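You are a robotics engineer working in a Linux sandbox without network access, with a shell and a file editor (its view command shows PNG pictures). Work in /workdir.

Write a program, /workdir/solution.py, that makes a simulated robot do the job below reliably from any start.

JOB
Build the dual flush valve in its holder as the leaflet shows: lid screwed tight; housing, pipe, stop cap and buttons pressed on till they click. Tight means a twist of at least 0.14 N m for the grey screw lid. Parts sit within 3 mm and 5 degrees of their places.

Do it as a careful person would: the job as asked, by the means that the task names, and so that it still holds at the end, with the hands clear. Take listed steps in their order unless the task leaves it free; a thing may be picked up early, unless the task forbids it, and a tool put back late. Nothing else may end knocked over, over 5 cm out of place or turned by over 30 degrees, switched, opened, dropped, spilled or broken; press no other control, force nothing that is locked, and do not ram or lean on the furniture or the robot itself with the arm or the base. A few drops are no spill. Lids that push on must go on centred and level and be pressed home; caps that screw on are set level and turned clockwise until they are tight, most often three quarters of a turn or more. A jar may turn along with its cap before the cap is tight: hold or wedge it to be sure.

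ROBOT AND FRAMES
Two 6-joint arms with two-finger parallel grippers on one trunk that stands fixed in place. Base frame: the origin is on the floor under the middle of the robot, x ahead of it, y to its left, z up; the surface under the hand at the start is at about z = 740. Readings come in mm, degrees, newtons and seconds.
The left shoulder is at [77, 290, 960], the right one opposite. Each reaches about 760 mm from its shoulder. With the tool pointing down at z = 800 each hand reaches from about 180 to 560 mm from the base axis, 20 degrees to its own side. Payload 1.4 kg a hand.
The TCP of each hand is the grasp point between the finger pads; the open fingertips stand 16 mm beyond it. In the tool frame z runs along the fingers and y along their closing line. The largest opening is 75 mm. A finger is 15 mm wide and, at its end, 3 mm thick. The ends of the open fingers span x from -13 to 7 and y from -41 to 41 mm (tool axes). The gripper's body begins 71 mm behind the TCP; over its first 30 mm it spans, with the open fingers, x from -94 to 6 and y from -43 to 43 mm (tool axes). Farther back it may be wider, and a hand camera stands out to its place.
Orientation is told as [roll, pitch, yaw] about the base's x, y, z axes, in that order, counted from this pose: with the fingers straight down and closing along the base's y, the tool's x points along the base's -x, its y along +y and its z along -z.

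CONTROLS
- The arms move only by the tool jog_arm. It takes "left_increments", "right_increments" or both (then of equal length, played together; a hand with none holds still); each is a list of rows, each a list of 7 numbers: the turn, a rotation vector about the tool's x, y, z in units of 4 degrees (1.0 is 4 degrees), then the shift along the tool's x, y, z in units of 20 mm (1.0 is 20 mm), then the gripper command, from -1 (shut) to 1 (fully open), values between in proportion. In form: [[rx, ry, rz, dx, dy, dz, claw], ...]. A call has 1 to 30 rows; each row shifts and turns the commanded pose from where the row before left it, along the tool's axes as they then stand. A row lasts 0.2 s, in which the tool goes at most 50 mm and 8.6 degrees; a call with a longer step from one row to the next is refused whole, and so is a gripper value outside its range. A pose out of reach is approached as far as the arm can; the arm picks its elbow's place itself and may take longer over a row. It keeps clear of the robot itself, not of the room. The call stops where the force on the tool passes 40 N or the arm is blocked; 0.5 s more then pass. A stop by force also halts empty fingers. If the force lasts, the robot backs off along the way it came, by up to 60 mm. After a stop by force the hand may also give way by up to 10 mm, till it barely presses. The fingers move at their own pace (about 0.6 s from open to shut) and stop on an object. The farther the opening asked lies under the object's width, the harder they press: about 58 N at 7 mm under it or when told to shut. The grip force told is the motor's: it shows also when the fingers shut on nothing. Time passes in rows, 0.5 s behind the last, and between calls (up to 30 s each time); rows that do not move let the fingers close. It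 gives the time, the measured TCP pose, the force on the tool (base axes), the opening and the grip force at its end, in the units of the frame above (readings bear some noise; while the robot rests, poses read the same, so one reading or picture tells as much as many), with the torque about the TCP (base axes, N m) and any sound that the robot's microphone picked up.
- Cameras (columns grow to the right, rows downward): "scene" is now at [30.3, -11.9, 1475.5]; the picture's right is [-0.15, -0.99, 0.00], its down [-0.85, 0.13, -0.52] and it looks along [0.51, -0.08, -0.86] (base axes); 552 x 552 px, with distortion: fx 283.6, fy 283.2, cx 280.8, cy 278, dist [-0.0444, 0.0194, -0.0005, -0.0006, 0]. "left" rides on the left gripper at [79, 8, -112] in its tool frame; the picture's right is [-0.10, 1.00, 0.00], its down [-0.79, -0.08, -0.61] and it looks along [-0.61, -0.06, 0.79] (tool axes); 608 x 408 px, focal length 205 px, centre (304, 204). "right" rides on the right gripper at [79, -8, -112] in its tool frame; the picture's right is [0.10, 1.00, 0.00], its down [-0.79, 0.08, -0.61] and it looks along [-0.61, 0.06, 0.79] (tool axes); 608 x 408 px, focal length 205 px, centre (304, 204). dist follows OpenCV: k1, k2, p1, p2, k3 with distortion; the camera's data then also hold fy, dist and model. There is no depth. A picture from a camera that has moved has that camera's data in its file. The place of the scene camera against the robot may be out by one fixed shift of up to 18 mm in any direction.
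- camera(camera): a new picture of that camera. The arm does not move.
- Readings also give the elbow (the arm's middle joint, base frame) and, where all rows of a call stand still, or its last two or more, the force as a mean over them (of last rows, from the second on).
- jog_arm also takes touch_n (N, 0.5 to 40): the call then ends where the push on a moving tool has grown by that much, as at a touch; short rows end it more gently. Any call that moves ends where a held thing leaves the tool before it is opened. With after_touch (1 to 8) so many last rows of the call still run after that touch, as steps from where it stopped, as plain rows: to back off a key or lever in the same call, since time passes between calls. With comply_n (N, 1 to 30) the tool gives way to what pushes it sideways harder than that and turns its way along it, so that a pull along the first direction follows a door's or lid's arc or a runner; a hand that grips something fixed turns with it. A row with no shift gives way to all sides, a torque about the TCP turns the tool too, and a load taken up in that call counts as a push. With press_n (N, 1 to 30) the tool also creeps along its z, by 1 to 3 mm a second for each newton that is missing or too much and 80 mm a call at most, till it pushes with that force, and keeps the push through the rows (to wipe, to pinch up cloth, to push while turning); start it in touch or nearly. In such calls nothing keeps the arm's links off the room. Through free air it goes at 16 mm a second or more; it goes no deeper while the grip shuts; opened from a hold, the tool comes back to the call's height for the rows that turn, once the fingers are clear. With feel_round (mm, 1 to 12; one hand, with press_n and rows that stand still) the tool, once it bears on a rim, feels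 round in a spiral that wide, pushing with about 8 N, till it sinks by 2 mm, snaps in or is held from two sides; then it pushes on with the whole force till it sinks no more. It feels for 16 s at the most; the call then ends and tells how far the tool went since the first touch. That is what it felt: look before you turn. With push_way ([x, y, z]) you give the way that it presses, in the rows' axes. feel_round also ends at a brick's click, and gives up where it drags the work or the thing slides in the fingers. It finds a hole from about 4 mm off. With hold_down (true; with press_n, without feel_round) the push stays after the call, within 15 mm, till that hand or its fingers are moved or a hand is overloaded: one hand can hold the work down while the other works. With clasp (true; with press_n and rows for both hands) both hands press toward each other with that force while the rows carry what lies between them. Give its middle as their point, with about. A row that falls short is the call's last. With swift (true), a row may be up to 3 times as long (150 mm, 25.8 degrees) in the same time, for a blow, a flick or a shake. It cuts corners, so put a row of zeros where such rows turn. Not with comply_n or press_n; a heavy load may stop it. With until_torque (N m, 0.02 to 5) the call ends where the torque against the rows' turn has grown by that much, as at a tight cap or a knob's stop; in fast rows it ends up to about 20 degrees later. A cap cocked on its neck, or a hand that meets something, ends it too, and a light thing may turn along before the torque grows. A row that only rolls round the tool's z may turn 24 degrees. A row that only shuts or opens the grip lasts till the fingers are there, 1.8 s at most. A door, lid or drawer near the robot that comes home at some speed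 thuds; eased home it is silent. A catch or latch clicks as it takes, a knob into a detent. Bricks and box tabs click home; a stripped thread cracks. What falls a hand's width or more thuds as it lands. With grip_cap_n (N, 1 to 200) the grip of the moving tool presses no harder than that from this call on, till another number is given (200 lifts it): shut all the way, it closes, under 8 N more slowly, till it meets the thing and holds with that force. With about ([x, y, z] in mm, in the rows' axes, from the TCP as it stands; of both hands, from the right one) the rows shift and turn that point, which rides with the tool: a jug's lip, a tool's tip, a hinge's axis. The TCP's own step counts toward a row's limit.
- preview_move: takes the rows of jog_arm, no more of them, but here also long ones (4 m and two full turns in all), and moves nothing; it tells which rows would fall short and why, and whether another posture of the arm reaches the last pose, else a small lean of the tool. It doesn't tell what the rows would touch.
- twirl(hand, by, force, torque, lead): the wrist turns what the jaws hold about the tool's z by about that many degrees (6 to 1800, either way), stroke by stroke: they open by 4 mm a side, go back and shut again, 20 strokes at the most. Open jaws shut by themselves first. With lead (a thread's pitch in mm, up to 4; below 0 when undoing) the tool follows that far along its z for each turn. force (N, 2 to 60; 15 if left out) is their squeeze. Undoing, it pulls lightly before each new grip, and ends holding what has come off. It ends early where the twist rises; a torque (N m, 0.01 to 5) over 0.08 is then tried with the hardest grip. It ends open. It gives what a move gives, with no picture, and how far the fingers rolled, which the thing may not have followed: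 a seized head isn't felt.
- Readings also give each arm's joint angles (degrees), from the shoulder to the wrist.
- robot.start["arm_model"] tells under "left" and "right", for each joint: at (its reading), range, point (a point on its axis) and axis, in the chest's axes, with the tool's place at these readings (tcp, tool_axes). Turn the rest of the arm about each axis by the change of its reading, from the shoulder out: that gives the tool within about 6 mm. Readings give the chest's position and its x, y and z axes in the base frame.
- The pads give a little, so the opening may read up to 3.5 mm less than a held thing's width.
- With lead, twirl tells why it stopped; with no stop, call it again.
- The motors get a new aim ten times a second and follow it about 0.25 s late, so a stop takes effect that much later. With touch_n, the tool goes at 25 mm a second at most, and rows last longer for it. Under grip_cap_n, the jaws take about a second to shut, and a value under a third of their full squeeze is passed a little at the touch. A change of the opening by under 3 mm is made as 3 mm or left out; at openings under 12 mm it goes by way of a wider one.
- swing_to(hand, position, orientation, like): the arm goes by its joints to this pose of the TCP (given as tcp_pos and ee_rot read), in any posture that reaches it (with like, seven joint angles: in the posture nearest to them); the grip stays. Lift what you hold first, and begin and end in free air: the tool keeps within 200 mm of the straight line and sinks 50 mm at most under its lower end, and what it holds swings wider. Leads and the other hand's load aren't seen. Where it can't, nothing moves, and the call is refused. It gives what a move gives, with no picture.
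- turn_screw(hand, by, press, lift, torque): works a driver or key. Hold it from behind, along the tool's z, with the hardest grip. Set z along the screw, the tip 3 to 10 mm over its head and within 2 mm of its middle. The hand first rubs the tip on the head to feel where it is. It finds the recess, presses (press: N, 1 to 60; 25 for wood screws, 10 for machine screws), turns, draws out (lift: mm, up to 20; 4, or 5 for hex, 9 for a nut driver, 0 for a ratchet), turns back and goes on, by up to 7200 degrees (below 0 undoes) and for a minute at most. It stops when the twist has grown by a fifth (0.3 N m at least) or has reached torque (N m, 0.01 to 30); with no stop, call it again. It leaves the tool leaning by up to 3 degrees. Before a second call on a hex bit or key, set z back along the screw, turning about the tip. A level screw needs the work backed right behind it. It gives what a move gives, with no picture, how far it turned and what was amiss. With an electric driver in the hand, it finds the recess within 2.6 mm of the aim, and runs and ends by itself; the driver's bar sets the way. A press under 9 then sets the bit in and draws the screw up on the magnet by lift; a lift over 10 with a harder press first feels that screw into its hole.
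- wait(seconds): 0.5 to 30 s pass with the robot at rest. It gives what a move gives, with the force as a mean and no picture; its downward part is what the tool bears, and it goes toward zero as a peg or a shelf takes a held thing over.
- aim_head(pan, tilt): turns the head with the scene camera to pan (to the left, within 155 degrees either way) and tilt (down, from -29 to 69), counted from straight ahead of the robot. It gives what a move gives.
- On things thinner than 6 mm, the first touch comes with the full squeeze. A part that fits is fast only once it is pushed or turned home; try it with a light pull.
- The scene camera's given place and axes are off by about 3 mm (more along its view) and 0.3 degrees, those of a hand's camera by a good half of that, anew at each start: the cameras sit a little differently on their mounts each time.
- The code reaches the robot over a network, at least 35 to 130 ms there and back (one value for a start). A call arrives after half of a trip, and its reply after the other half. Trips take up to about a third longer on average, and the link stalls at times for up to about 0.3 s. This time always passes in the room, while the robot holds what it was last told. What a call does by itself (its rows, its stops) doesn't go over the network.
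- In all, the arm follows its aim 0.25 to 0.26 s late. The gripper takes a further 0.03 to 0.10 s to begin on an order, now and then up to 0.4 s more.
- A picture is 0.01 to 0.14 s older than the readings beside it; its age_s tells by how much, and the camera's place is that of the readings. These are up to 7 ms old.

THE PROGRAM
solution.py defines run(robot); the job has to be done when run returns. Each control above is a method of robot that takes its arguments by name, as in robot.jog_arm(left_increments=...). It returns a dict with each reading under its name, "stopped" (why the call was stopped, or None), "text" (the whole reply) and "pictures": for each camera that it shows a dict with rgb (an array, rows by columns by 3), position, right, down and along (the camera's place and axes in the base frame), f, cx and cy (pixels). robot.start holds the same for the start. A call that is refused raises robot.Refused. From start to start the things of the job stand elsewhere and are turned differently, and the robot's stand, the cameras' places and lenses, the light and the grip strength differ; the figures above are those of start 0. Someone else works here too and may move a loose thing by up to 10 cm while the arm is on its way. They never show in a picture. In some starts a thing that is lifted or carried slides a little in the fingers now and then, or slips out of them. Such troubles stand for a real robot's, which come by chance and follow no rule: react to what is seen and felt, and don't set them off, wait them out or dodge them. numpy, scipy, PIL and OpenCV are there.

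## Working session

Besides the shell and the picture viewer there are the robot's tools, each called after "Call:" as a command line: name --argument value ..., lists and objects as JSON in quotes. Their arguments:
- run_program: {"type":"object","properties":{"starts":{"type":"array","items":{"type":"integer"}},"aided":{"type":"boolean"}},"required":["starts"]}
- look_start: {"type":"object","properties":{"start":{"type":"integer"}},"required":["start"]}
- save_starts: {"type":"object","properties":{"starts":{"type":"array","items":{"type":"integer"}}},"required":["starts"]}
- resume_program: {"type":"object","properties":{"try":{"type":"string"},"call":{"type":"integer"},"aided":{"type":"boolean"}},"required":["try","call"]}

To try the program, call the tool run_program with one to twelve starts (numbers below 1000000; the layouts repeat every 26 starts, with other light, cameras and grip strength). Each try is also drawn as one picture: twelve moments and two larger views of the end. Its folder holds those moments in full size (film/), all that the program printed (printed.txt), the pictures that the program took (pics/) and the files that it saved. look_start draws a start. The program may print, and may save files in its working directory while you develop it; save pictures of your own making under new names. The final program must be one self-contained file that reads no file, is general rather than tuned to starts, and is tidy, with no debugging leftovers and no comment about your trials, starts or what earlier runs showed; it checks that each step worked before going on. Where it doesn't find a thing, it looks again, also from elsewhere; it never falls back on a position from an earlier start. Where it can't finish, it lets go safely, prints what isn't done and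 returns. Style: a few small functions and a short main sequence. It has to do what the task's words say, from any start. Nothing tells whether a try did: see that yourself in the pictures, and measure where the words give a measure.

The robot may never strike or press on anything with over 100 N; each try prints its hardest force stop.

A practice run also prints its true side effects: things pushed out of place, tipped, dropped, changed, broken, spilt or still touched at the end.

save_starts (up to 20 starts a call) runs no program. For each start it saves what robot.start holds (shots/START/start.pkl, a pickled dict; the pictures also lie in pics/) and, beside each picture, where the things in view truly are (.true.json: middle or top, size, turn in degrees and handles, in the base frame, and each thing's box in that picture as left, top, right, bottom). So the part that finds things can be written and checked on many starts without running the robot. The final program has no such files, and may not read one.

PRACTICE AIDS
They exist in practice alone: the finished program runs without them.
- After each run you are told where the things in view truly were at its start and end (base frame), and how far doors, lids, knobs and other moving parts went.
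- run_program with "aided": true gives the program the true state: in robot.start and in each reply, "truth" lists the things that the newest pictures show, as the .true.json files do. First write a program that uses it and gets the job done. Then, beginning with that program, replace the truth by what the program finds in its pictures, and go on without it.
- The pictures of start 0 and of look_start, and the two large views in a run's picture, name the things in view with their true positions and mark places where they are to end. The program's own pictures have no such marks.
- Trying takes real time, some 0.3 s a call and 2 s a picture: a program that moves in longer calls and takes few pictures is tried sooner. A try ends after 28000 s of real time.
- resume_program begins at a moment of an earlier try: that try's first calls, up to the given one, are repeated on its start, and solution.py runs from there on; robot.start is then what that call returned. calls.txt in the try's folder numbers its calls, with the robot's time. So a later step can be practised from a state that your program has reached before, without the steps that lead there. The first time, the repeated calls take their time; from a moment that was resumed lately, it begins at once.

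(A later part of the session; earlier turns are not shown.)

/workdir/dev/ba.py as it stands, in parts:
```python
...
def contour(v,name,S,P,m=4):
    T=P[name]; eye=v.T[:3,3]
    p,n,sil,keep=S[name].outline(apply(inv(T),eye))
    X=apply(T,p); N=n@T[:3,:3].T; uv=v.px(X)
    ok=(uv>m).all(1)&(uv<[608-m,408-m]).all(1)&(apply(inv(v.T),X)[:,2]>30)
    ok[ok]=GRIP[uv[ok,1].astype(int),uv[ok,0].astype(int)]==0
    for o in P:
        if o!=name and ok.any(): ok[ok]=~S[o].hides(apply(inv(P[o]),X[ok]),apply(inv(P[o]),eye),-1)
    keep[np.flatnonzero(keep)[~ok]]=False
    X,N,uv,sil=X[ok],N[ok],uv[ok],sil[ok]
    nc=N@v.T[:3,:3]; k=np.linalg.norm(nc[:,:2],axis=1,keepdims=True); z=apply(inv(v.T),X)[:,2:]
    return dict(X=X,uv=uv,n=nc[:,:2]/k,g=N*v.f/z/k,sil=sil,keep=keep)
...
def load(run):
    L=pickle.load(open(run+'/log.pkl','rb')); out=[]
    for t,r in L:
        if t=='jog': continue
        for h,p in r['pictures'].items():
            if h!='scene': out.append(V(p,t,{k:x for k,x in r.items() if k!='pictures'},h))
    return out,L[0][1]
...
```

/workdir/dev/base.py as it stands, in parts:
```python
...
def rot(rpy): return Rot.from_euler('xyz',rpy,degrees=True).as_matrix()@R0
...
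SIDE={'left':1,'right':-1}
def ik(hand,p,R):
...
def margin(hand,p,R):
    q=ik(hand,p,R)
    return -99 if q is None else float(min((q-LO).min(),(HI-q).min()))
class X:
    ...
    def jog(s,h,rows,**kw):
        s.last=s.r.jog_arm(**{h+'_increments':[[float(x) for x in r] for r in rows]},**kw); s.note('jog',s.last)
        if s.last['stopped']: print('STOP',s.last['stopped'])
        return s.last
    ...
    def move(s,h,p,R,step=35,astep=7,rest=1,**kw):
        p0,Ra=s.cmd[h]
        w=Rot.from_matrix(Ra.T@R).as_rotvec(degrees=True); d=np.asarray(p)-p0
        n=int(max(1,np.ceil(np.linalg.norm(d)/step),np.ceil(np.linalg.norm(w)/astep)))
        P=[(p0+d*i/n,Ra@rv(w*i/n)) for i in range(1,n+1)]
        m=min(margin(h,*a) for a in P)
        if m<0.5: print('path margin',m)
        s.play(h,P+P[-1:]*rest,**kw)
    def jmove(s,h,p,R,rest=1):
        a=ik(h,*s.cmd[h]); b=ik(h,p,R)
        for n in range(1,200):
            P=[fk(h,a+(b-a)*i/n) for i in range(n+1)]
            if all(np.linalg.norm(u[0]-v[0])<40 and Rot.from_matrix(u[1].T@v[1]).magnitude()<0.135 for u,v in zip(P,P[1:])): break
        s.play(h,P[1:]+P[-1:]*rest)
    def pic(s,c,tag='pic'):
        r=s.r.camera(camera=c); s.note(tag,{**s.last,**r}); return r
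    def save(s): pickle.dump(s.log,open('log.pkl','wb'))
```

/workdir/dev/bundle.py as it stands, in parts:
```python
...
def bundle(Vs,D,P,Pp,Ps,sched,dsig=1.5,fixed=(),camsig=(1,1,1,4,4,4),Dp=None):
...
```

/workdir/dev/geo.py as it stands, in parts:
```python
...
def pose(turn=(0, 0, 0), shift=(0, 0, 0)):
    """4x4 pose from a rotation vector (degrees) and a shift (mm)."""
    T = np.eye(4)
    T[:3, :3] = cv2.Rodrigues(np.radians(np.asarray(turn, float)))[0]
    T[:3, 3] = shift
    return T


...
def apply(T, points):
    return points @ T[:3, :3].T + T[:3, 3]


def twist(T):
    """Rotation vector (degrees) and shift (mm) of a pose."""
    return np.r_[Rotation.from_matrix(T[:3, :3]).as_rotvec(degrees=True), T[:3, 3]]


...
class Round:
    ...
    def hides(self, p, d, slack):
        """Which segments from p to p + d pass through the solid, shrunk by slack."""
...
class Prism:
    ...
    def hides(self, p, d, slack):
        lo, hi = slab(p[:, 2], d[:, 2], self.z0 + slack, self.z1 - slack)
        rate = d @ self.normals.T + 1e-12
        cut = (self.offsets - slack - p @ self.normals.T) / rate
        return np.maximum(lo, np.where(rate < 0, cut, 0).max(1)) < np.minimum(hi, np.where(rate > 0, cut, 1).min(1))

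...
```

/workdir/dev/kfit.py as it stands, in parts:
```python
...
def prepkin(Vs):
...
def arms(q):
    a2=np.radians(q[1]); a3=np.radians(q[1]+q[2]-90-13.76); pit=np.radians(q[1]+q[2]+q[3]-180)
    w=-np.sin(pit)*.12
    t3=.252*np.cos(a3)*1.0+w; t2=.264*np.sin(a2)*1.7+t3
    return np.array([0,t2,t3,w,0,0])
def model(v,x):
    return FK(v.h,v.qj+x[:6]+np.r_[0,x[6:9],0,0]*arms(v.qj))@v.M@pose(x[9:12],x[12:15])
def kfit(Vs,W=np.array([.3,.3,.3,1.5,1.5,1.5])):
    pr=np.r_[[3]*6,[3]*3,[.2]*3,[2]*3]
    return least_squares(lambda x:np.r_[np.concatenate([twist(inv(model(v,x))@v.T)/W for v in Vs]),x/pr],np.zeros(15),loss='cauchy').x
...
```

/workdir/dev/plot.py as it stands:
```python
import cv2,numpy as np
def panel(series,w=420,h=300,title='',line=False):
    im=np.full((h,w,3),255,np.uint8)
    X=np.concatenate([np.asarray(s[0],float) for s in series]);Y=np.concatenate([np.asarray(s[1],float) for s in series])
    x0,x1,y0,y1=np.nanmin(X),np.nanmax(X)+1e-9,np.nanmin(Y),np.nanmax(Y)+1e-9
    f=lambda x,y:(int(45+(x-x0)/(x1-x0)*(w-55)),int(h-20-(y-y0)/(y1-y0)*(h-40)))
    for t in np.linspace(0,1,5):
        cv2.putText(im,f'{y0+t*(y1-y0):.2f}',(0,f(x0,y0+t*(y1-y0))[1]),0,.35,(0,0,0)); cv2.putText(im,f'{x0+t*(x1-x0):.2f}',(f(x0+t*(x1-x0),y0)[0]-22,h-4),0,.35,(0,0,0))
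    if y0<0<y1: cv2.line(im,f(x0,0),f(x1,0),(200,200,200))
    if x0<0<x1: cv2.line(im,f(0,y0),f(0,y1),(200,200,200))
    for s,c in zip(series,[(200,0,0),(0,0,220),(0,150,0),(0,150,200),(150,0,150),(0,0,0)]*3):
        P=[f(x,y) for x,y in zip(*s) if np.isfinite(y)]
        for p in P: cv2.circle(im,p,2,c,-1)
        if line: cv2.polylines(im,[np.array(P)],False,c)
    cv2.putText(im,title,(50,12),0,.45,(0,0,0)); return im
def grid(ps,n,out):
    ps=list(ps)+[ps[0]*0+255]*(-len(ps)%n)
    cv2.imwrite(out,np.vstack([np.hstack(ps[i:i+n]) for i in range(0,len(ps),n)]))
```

View /workdir/v/a.png

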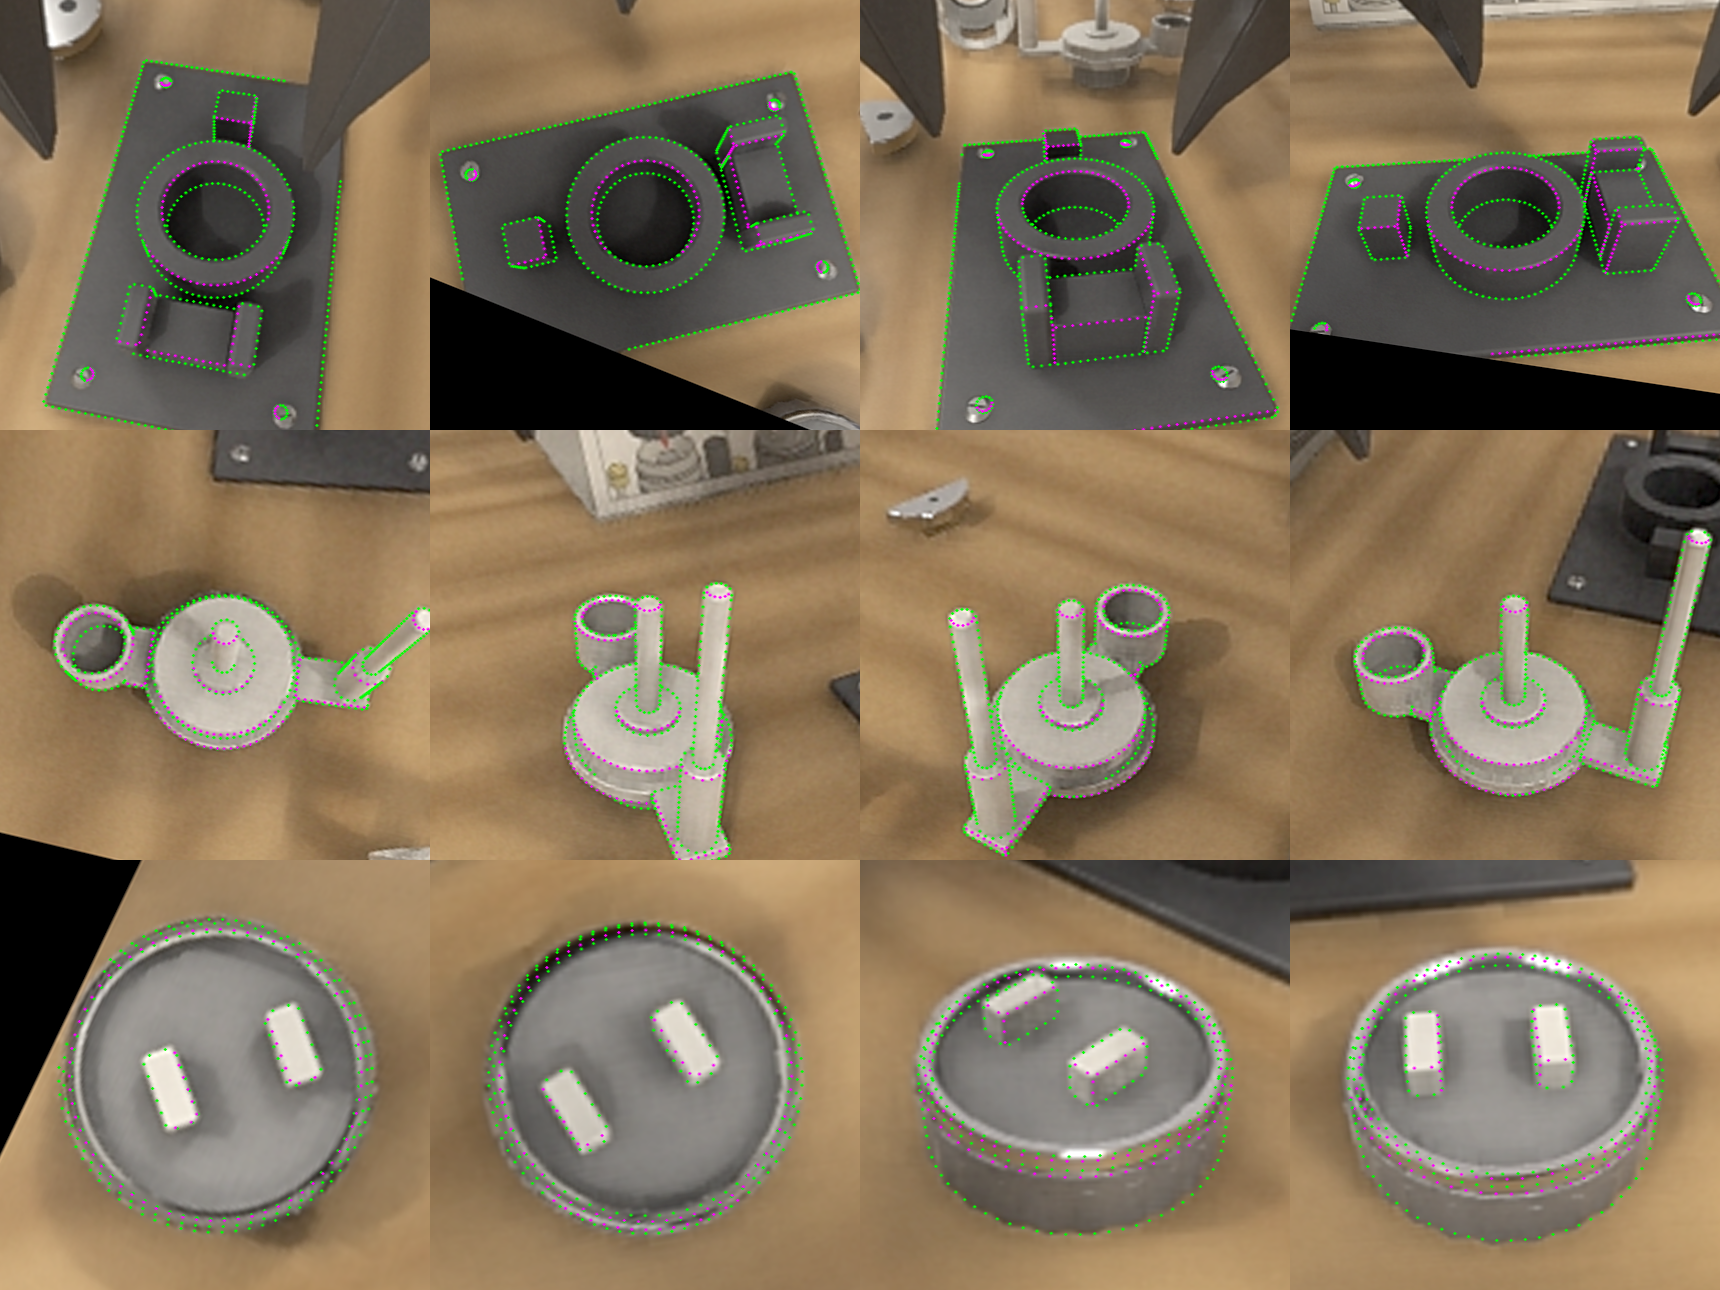

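```bash
cd /workdir; python3 - <<'E'
s=open('dev/ba.py').read()
s=s.replace("""    keep[np.flatnonzero(keep)[~ok]]=False
""","""    e=apply(inv(T),eye); sil=sil.copy()
    sil[ok]=~S[name].hides((p+n*.9+(p-e))[ok],e,0)
    from scipy.spatial import cKDTree
    a=ok&sil; b=np.flatnonzero(ok&~sil)
    if a.any() and len(b):
        dd,j=cKDTree(uv[a]).query(uv[b]); ok[b[(dd<3)&(np.abs((N[a][j]*N[b]).sum(1))>.7)]]=False
    keep[np.flatnonzero(keep)[~ok]]=False
""")
open('dev/ba.py','w').write(s)
E
cat > dev/b2.py <<'E'
import sys; sys.path.insert(0,'/workdir')
from dev.bundle import *
Vs,st=load('runs/006_start0'); prepkin(Vs)
D,P,Pp,Ps,Ts=pickle.load(open('dev/b1.pkl','rb'))
for v,T in zip(Vs,Ts): v.T=T
D['washer']['H']=4; P['washer'][2,3]=756; D['holder'].update(sx0=-68,sx1=68,sy=37,sr=4,sh=6.5); D['seat'].update(z1=16,z2=20); D['blue'].update(H=30,b=2.5); D['green'].update(H=28,b=2.5); D['cap'].update(H=14,b=2)
D['lid'].update(Rr=27.5,rr=24.5,z2=19)
bundle(Vs,D,P,Pp,Ps,[(6,2.5,0),(4,1.5,0),(3,1,1),(2.5,.7,1),(2,.6,1)],camsig=(2,2,2,6,6,6))
pickle.dump((D,P,Pp,Ps,[v.T for v in Vs]),open('dev/b2.pkl','wb'))
for h in B.SIDE:
    G=[v for v in Vs if v.h==h and v.tag!='ramp']; x=kfit(G,np.array([.15,.15,.15,.7,.7,.7])); print(h,x)
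    print(np.median(np.abs([twist(inv(model(v,x))@v.T) for v in G]),0))
    rows=[]
    for v in Vs:
        if v.h!=h: continue
        H=v.T@inv(v.M@pose(x[9:12],x[12:15])); rows.append(np.r_[v.qj,B.ik(h,H[:3,3],H[:3,:3])-v.qj,arms(v.qj)])
    rows=np.array(rows); n=len(G)
    if h=='right':
        from dev.plot import *
        grid([panel([(np.arange(len(rows)),rows[:,6+j])],title=f'offset {j} by picture',line=True,h=220) for j in range(6)]+[panel([(rows[:n,12+j] if j in(1,2,3) else rows[:n,j],rows[:n,6+j])],title=f'offset {j} vs load or angle',h=220) for j in range(6)],3,'v/a.png')
E
time python3 dev/b2.py
```

```text
blue w0.65 rms0.32 [-0.  -0.   0.   0.4 -0.1  0. ] R=21.9 r=10.4 H=28.7 b=1.6
green w0.64 rms0.34 [-0.   0.  -0.   0.1  0.   0. ] R=14.8 r=3.2 H=26.6 b=1.4
cap w0.52 rms0.33 [ 0.  -0.  -0.  -0.2 -0.3 -0. ] R=8.0 H=11.6 b=-0.3?
lid w0.51 rms0.45 [-0.  -0.  -0.2 -0.2  0.2 -0.1] R=28.8 z1=14.6 Rr=28.1 rr=24.8 z2=17.9 xa=-8.9 xb=14.2 sw=3.0 sl=6.8 H=22.4
housing w0.63 rms0.40 [-0.3 -0.2 -0.3 -0.2 -0.  -0.4] R=28.6 r=26.8 z1=16.3 z2=44.0 z3=99.9 rn=24.9 rni=23.4 H=113.5 s0=83.6 s1=89.6 bw=5.9
large w0.50 rms0.35 [-0.  -0.  -0.2 -0.1  0.3  0. ] R=24.0 x0=-3.1 z0=7.9 H=15.6 xd=8.7 rd=4.2
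washer w0.71 rms0.26 [-0.  -0.   0.  -0.3  0.   2.5] R=22.0 r=11.4 H=0.9
tube w0.61 rms0.28 [ 0.   0.  -0.   0.1  0.  -0.1] R=21.3 z1=2.8 r=9.9 rc=14.5 zc0=23.3 zc1=28.4 H=95.8
holder w0.70 rms0.19 [ 0.  -0.  -2.   9.  -1.4  0. ] x0=-80.1 x1=79.9 w=50.0 t=4.8 R=30.1 r=20.3 h=24.7 p0=-54.2 p1=-39.9 pw=8.0 ph=25.1 f0=36.6 f1=56.0 fi=14.6 fo=22.5 fh=35.6 bh=24.8 sx0=-68.3 sx1=67.9 sy=38.0 sr=3.9 sh=6.2
ring w0.50 rms0.37 [-0.  -0.  -0.  -0.2 -0.1 -0. ] R=17.1 r=10.8 H=8.8
seat w0.59 rms0.29 [-0.  -0.  -0.1 -1.8  0.6 -0. ] rs=19.9 z1=17.2 rf=30.1 z2=21.9 rd=26.1 z3=28.9 rb=11.3 z4=31.9 rp=4.1 z5=77.0 xr=-47.9 xa=-55.0 wa=8.0 za0=17.8 za1=22.1 rsl=6.1 zs=56.8 rr=3.0 xs=46.8 ro=14.0 ri=11.6 zs0=17.1 zs1=36.4 wb=11.0 zb1=22.1? H=115.3
pipe w0.69 rms0.25 [-0.  -0.1  0.   0.1  0.2  0.1] R=10.7 r=8.7 H=119.4
small w0.53 rms0.28 [-0.  -0.   0.1  0.1 -0.3 -0. ] R=23.8? x0=6.4? z0=7.5? H=15.4? xd=13.9? rd=1.9
left [ 0.18 -2.44  1.64 -1.68 -0.15 -0.59  1.95 -0.11  7.13  0.06  0.16  0.16 -0.83 -2.65  0.52]
[0.09 0.17 0.1  0.9  0.48 0.4 ]
right [-0.7   2.7  -3.19  3.83 -0.38  0.59 -1.    1.74  0.81  0.07  0.08  0.36 -2.37  1.58 -1.25]
[0.12 0.13 0.16 1.74 2.13 2.05]
real	0m39.818s
user	0m38.779s
sys	0m0.811s
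```

View /workdir/v/a.png

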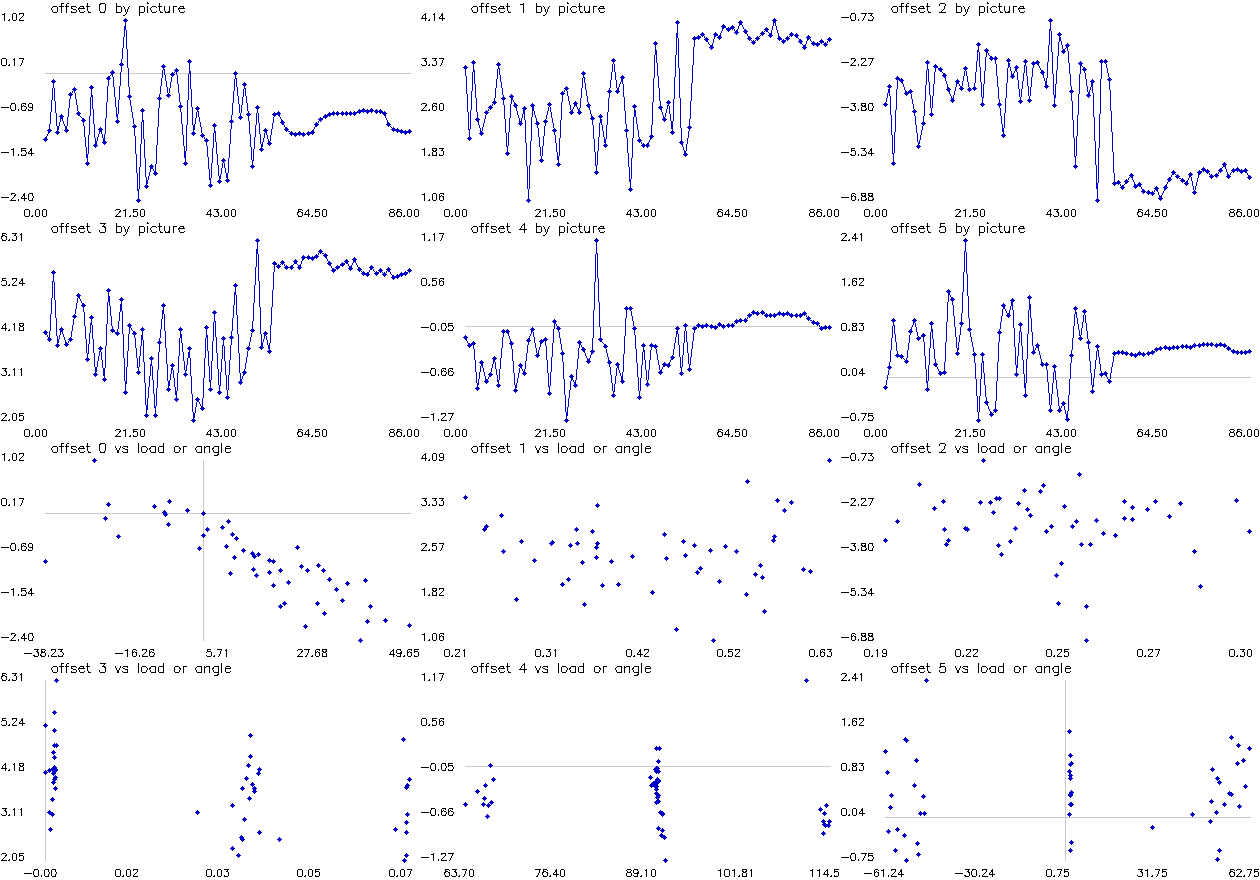

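```bash
cd /workdir; cat > dev/k2.py <<'E'
import sys; sys.path.insert(0,'/workdir')
from dev.bundle import *
Vs,st=load('runs/006_start0'); prepkin(Vs)
D,P,Pp,Ps,Ts=pickle.load(open('dev/b2.pkl','rb'))
for v,T in zip(Vs,Ts):
    v.T=T
    v.lag=np.clip((B.ik(v.h,*v.r['cmd'][v.h])-v.qj)/.2,-1,1) if 'cmd' in v.r else np.zeros(6)
def chain(h,q,L):
    s=B.SIDE[h]
    T=at(60,300*s,960,-s*q[0])@pose(*L[0])@at(20)@pose((0,q[1],0))@pose(*L[1])@at(z=264)@pose((0,q[2]-90,0))@pose(*L[2])@at(245,0,60)@pose((0,q[3]-90,0))@pose(*L[3])@at(z=-74)@pose((s*(q[4]-90),0,0))@pose(*L[4])@at(yaw=s*q[5])@pose((0,180,0),(-44,0,-166.3))
    return T
G={'off':(6,3),'mount':(6,[.2]*3+[2]*3),'baset':(3,8),'baser':(3,1),'sag':(3,3),'gain':(6,1),'lag':(6,.3),'linkt':(15,2),'linkr':(15,.3),'h1':(12,.5)}
def mod(v,x):
    z=lambda k:x.get(k,np.zeros(G[k][0]))
    a=np.radians(v.qj)
    q=v.qj+z('off')+np.r_[0,z('sag'),0,0]*arms(v.qj)+z('gain')*np.radians(v.qj-[0,40,70,60,90,0])+z('lag')*v.lag+z('h1')[:6]*np.sin(a)+z('h1')[6:]*np.cos(a)
    c=at(60,300*B.SIDE[v.h],960)
    return c@pose(z('baser'),z('baset'))@inv(c)@chain(v.h,q,list(zip(z('linkr').reshape(5,3),z('linkt').reshape(5,3))))@v.M@pose(*z('mount').reshape(2,3))
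for h in ('right','left'):
    U=[v for i,v in enumerate(Vs) if v.h==h and (v.tag!='ramp' or i%4==0) and v.tag!='start']
    for keys in (['baset'],['baset','sag'],['baset','lag'],['baset','lag','gain'],['baset','lag','baser'],['baset','lag','linkt'],['baset','lag','linkt','linkr'],['lag','linkt'],['baset','lag','sag','gain','linkt','linkr','baser']):
        keys=['off','mount']+keys; pr=np.concatenate([np.broadcast_to(G[k][1],G[k][0]) for k in keys]); cut=np.cumsum([G[k][0] for k in keys])[:-1]
        un=lambda x:dict(zip(keys,np.split(x,cut)))
        x=least_squares(lambda x:np.r_[np.concatenate([twist(inv(mod(v,un(x)))@v.T)/[.1,.1,.1,.5,.5,.5] for v in U]),x/pr],pr*0,loss='soft_l1',max_nfev=15).x
        print(h,keys[2:],np.median(np.abs([twist(inv(mod(v,un(x)))@v.T) for v in U]),0)*1.48)
        if len(keys)==4 and keys[3]=='lag' or len(keys)>8: print('    ',{k:a.round(1).tolist() for k,a in un(x).items()})
E
time python3 dev/k2.py
```

```text
right ['baset'] [0.2  0.16 0.14 1.43 0.93 0.85]
right ['baset', 'sag'] [0.17 0.16 0.18 1.14 0.65 0.63]
right ['baset', 'lag'] [0.16 0.13 0.13 0.95 0.76 0.77]
     {'off': [0.1, 0.4, -0.0, 2.9, -0.4, 1.6], 'mount': [0.1, 0.0, 0.1, -1.5, 0.7, -1.9], 'baset': [12.5, -4.4, -1.3], 'lag': [-0.1, -0.1, -0.0, -0.1, -0.1, -0.0]}
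right ['baset', 'lag', 'gain'] [0.11 0.11 0.15 0.73 0.52 0.55]
right ['baset', 'lag', 'baser'] [0.16 0.09 0.12 0.88 0.67 0.63]
right ['baset', 'lag', 'linkt'] [0.14 0.13 0.11 0.66 0.56 0.56]
right ['baset', 'lag', 'linkt', 'linkr'] [0.16 0.13 0.12 0.36 0.59 0.63]
right ['lag', 'linkt'] [0.15 0.15 0.14 2.57 1.4  1.34]
right ['baset', 'lag', 'sag', 'gain', 'linkt', 'linkr', 'baser'] [0.07 0.08 0.1  0.4  0.46 0.29]
     {'off': [0.3, 0.3, -0.6, 3.4, -0.8, 1.6], 'mount': [0.0, 0.0, 0.1, -1.4, -0.3, -0.6], 'baset': [12.9, -3.2, -2.8], 'lag': [-0.1, -0.1, -0.0, -0.0, -0.1, -0.0], 'sag': [0.4, 1.4, -0.7], 'gain': [-0.1, 0.4, 0.2, -0.4, -0.3, 0.0], 'linkt': [1.2, -0.3, -0.2, 0.1, -0.3, -2.3, -0.8, -0.3, 0.1, 0.1, -0.3, 2.1, 0.1, 0.3, 0.3], 'linkr': [-0.1, 0.0, 0.0, 0.1, 0.0, -0.3, 0.1, -0.0, -0.0, -0.0, 0.0, 0.1, 0.0, -0.0, -0.0], 'baser': [-0.2, -0.5, 0.0]}
left ['baset'] [0.22 0.18 0.18 0.69 0.74 0.98]
left ['baset', 'sag'] [0.13 0.18 0.1  0.43 0.78 0.67]
left ['baset', 'lag'] [0.15 0.13 0.15 0.47 0.47 0.71]
     {'off': [-0.2, -0.3, 0.6, -1.8, -0.1, -0.9], 'mount': [-0.0, 0.1, 0.1, -0.9, -0.2, -1.4], 'baset': [-5.4, -0.5, -0.7], 'lag': [-0.1, -0.0, -0.1, -0.3, -0.2, -0.1]}
left ['baset', 'lag', 'gain'] [0.13 0.12 0.06 0.52 0.63 0.34]
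left ['baset', 'lag', 'baser'] [0.15 0.09 0.1  0.3  0.63 0.56]
left ['baset', 'lag', 'linkt'] [0.17 0.09 0.15 0.47 0.39 0.5 ]
left ['baset', 'lag', 'linkt', 'linkr'] [0.18 0.08 0.13 0.35 0.48 0.5 ]
left ['lag', 'linkt'] [0.17 0.1  0.16 1.02 0.45 0.52]
left ['baset', 'lag', 'sag', 'gain', 'linkt', 'linkr', 'baser'] [0.06 0.11 0.06 0.46 0.34 0.34]
     {'off': [0.1, -0.8, 0.8, -1.2, -0.1, -1.1], 'mount': [-0.1, 0.0, 0.0, -0.9, -0.9, -0.6], 'baset': [-3.7, -1.7, -1.7], 'lag': [-0.1, -0.0, -0.0, -0.0, -0.2, -0.1], 'sag': [0.7, -0.6, 1.5], 'gain': [0.1, 0.2, -0.3, -0.7, -0.1, 0.0], 'linkt': [-0.9, 0.1, -0.1, -0.2, 0.1, -1.5, 0.4, 0.2, -0.1, 0.4, 0.2, -0.4, 0.4, -0.0, -0.0], 'linkr': [-0.1, -0.0, -0.0, -0.2, -0.0, 0.1, -0.0, 0.0, 0.2, 0.0, -0.0, 0.3, -0.0, 0.1, -0.0], 'baser': [0.1, -0.5, -0.0]}
real	1m32.285s
user	1m40.884s
sys	0m0.191s
```

```bash
cd /workdir
cat > dev/e5.py <<'E'
def run(robot):
    x=X(robot); h='right'
    np.set_printoptions(suppress=True,precision=1,linewidth=200)
    def show(tag):
        p,R=x.cmd[h]; a,b=x.pose(h)
        print(tag,'c-P',p-P,'p-P',a-P,'c-q',ik(h,p,R)-x.q(h),'F',np.array(x.last.get(h+'_mean force',x.last[h+'_wrist_force'])))
    def said(): print('   ',[l for l in x.last['text'].split('\n') if not l.startswith(('left_','right_','chest','head','time','right joints'))])
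    x.jmove('right',[250,-200,950],rot([0,-30,40]))
    R=rot([0,-70,51]); L=np.array([390,100,900.])
    x.jmove('left',L,rot([0,0,-39]))
    x.jmove('right',L+[0,0,10]-R@[0,0,150]-R@[79,-8,0],R,2)
    for yaw,claw in ((-39,1),(-129,1),(-129,-1),(-84,0),(51,0),(6,1)):
        x.claw['left']=claw; x.jmove('left',L,rot([0,0,yaw]),4); x.pic('right','grip'); x.pic('left','own')
    x.jmove('left',L+[0,0,50],rot([0,-35,-84]),3); x.pic('right','grip'); x.pic('scene','sc')
    x.claw['left']=1; x.jmove('left',[250,450,1000],rot([0,0,20]))
    x.claw[h]=-1
    P=np.array([470,-440,756.]);R=rot([0,0,-10])
    x.jmove(h,P+[0,-20,170],rot([0,-10,-10])); x.move(h,P+[0,0,30],R); show('above')
    for dz in (10,0,-10,-20,-30,-40,-50): x.move(h,P+[0,0,dz],R,step=5,rest=2); show('push')
    for d in ([6,0,-50],[12,0,-50],[0,0,-50],[-12,0,-50],[0,0,-50],[0,10,-50],[0,-10,-50],[0,0,-50],[0,0,-20],[0,0,30]): x.move(h,P+d,R,step=5,rest=2); show('side')
    def cmdz(): print('   ',robot.preview_move(right_increments=[[0,0,0,0,0,40,-1]])['text'][30:140])
    cmdz()
    x.move(h,P+[0,0,-30],R,step=3,rest=0,touch_n=4); show('touch'); said(); cmdz()
    Z=[[0]*6+[-1]]
    x.jog(h,Z*3); show('zero'); cmdz()
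    x.jog(h,Z*5,press_n=8); show('press8'); said(); cmdz()
    x.jog(h,Z*3); show('zero'); cmdz()
    x.jog(h,Z*15,press_n=25); show('press25'); said(); cmdz()
    x.jog(h,Z*3); show('zero'); cmdz()
    x.jog(h,Z*3,press_n=10,feel_round=4); show('feel'); said(); cmdz()
    x.jog(h,[[0,0,0,0,0,-.5,-1]]*4+Z*2); show('up40'); cmdz()
    x.save()
E
cat dev/base.py dev/e5.py > solution.py; python3 - <<'E'
from solution import *
R=rot([0,-70,51]); L=np.array([390,100,900.]); p=L+[0,0,10]-R@[0,0,150]-R@[79,-8,0]; print(p,margin('right',p,R),[margin('left',L,rot([0,0,y])) for y in(-39,-129,-84,51,6)],margin('left',L+[0,0,50],rot([0,-35,-84])),margin('right',[470,-460,926],rot([0,-10,-10])),margin('right',[470,-440,700],rot([0,0,-10])),margin('right',[250,-200,950],rot([0,-30,40])))
E
```

```text
[ 312.08165295   16.49098062 1035.53873854] 42.78243736789216 [18.67485910513639, 24.71727272951057, 20.96001939138938, 23.430037464765107, 19.85766251234415] 38.96630254670835 19.76845620149821 42.59419739174915 38.819918102740644
```

Call:
run_program --starts '[0]'

```text
start 0: the program ran to its end; ended at 100 s after 61 calls; force stops 0; side effects: none; picture: runs/008_start0/film.png
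truly, at the start (base frame, mm): valve seat middle [490.0, 115.0, 798.0], turned -4.0 degrees; red seal washer middle [459.0, -197.0, 758.0], turned -84.0 degrees; grey lift tube middle [555.0, -251.0, 788.0], turned 42.0 degrees; blue float middle [376.0, -215.0, 755.0], turned 30.0 degrees; steel ring weight middle [309.0, -414.0, 744.0], turned -40.0 degrees; green float middle [310.0, -197.0, 754.0], turned 138.0 degrees; white valve housing middle [398.0, 234.0, 768.0], turned 95.0 degrees; black overflow pipe middle [470.0, -309.0, 808.0], turned -84.0 degrees; yellow stop cap middle [320.0, -279.0, 747.0], turned -55.0 degrees; grey screw lid middle [333.0, -87.0, 751.0], turned 86.0 degrees; large flush button middle [359.0, 47.0, 748.0], turned -158.0 degrees; small flush button middle [581.0, 237.0, 748.0], turned -117.0 degrees; peg board middle [465.0, -254.0, 757.0], turned -84.0 degrees
truly, at the end (base frame, mm): valve seat middle [490.0, 115.0, 798.0], turned -4.0 degrees; red seal washer middle [459.0, -197.0, 758.0], turned -84.0 degrees; grey lift tube middle [555.0, -251.0, 788.0], turned 42.0 degrees; blue float middle [376.0, -215.0, 755.0], turned 30.0 degrees; steel ring weight middle [309.0, -414.0, 744.0], turned -40.0 degrees; green float middle [310.0, -197.0, 754.0], turned 138.0 degrees; white valve housing middle [398.0, 234.0, 768.0], turned 95.0 degrees; black overflow pipe middle [470.0, -309.0, 808.0], turned -84.0 degrees; yellow stop cap middle [320.0, -279.0, 747.0], turned -55.0 degrees; grey screw lid middle [333.0, -87.0, 751.0], turned 86.0 degrees; large flush button middle [359.0, 47.0, 748.0], turned -158.0 degrees; small flush button middle [581.0, 237.0, 748.0], turned -117.0 degrees; peg board middle [465.0, -254.0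, 757.0], turned -84.0 degrees; valve carton middle [852.0, -550.0, 790.0], turned -96.0 degrees; valve leaflet middle [762.0, -131.0, 873.0], turned -88.0 degrees
0.2] F [ 3.8 -1.7 16.3]
side c-P [  0.   0. -20.] p-P [ 7.9 -4.1 -1.3] c-q [ 0.2  1.3  2.2 -2.2 -0.2  0.2] F [ 7.8 -3.   6.8]
side c-P [ 0.  0. 30.] p-P [-6.2  0.4 15. ] c-q [ 0.1 -2.  -0.1  0.2 -0.2  0.2] F [ 2.  -0.8 -3.2]
    ow 1 (row 1: joint 2 at its end (1 is at the shoulder); short by 489.0 mm and 0.0 degrees; no clear posture re
STOP stopped in row 6 (right hand): the force on the tool changed by as much as was asked; the commanded pose now lies on the row's line, as far along as the tool got
touch c-P [  0.   0. -30.] p-P [-1.1 -1.6 12.7] c-q [ 0.2  4.1  2.2 -7.  -0.2  0.2] F [ 3.2 -1.2 -0.3]
    ["stopped in row 6 (right hand): the force on the tool changed by as much as was asked; the commanded pose now lies on the row's line, as far along as the tool got"]
    ow 1 (row 1: joint 2 at its end (1 is at the shoulder); short by 499.0 mm and 0.0 degrees; no clear posture re
zero c-P [  0.   0. -30.] p-P [-1.2 -1.6 12.7] c-q [ 0.2  4.1  2.2 -7.  -0.2  0.2] F [ 3.6 -1.3 -0.2]
    ow 1 (row 1: joint 2 at its end (1 is at the shoulder); short by 499.0 mm and 0.0 degrees; no clear posture re
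press8 c-P [  0.   0. -30.] p-P [ 3.2 -3.   8.6] c-q [ 0.2  4.   1.7 -5.2 -0.2  0.2] F [ 2.1 -0.9  1.5]
    []
    ow 1 (row 1: joint 2 at its end (1 is at the shoulder); short by 517.0 mm and 0.0 degrees; no clear posture re
zero c-P [  0.   0. -30.] p-P [ 3.5 -3.2  8.2] c-q [ 0.2  4.   1.7 -5.  -0.2  0.2] F [-0.2 -0.1  2.8]
    ow 1 (row 1: joint 2 at its end (1 is at the shoulder); short by 517.0 mm and 0.0 degrees; no clear posture re
press25 c-P [  0.   0. -30.] p-P [ 3.8 -3.6 -6.2] c-q [ 0.2  1.4  3.  -4.6 -0.2  0.3] F [-4.4  1.4 14.7]
    []
    ow 1 (row 1: joint 2 at its end (1 is at the shoulder); short by 586.0 mm and 0.0 degrees; no clear posture re
zero c-P [  0.   0. -30.] p-P [ 3.8 -3.6 -6.2] c-q [ 0.2  1.4  3.1 -4.7 -0.2  0.3] F [-6.5  1.7 23.4]
    ow 1 (row 1: joint 2 at its end (1 is at the shoulder); short by 586.0 mm and 0.0 degrees; no clear posture re
feel c-P [  0.   0. -30.] p-P [ 3.8 -2.1 -2.8] c-q [-0.1  2.   2.7 -4.7 -0.8 -0.3] F [-1.6  0.2 12. ]
    ['the right tool went since the first touch: [0.0, 0.2, 0.0]']
    ow 1 (row 1: joint 2 at its end (1 is at the shoulder); short by 551.0 mm and 0.0 degrees; no clear posture re
up40 c-P [  0.   0. -30.] p-P [-0.7  0.3  1.4] c-q [-0.1  2.4  2.8 -6.3 -0.5 -0.3] F [ 1.6 -0.8 -0.9]
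    ow 1 (row 1: joint 2 at its end (1 is at the shoulder); short by 511.0 mm and 0.0 degrees; no clear posture re
```

```bash
cd /workdir; ls; ls dev runs; wc -l dev/*.py
```

```text
dev
lay.py
mont.py
pics
runs
shots
solution.py
start0
v
dev:
b1.pkl
b2.pkl
b2.py
ba.py
base.py
bundle.py
cams.pkl
cams2.pkl
crops.py
dims.py
e2.py
e3.py
e4.py
e5.py
geo.py
k2.py
kfit.py
kin.py
leaf.py
plot.py

runs:
002_start1
004_start9
005_start9
006_start0
007_start0
008_start0
   20 dev/b2.py
  101 dev/ba.py
   66 dev/base.py
   65 dev/bundle.py
   27 dev/crops.py
   32 dev/dims.py
   26 dev/e2.py
   38 dev/e3.py
   28 dev/e4.py
   32 dev/e5.py
  179 dev/geo.py
   26 dev/k2.py
   41 dev/kfit.py
   14 dev/kin.py
   36 dev/leaf.py
   18 dev/plot.py
  749 total
```

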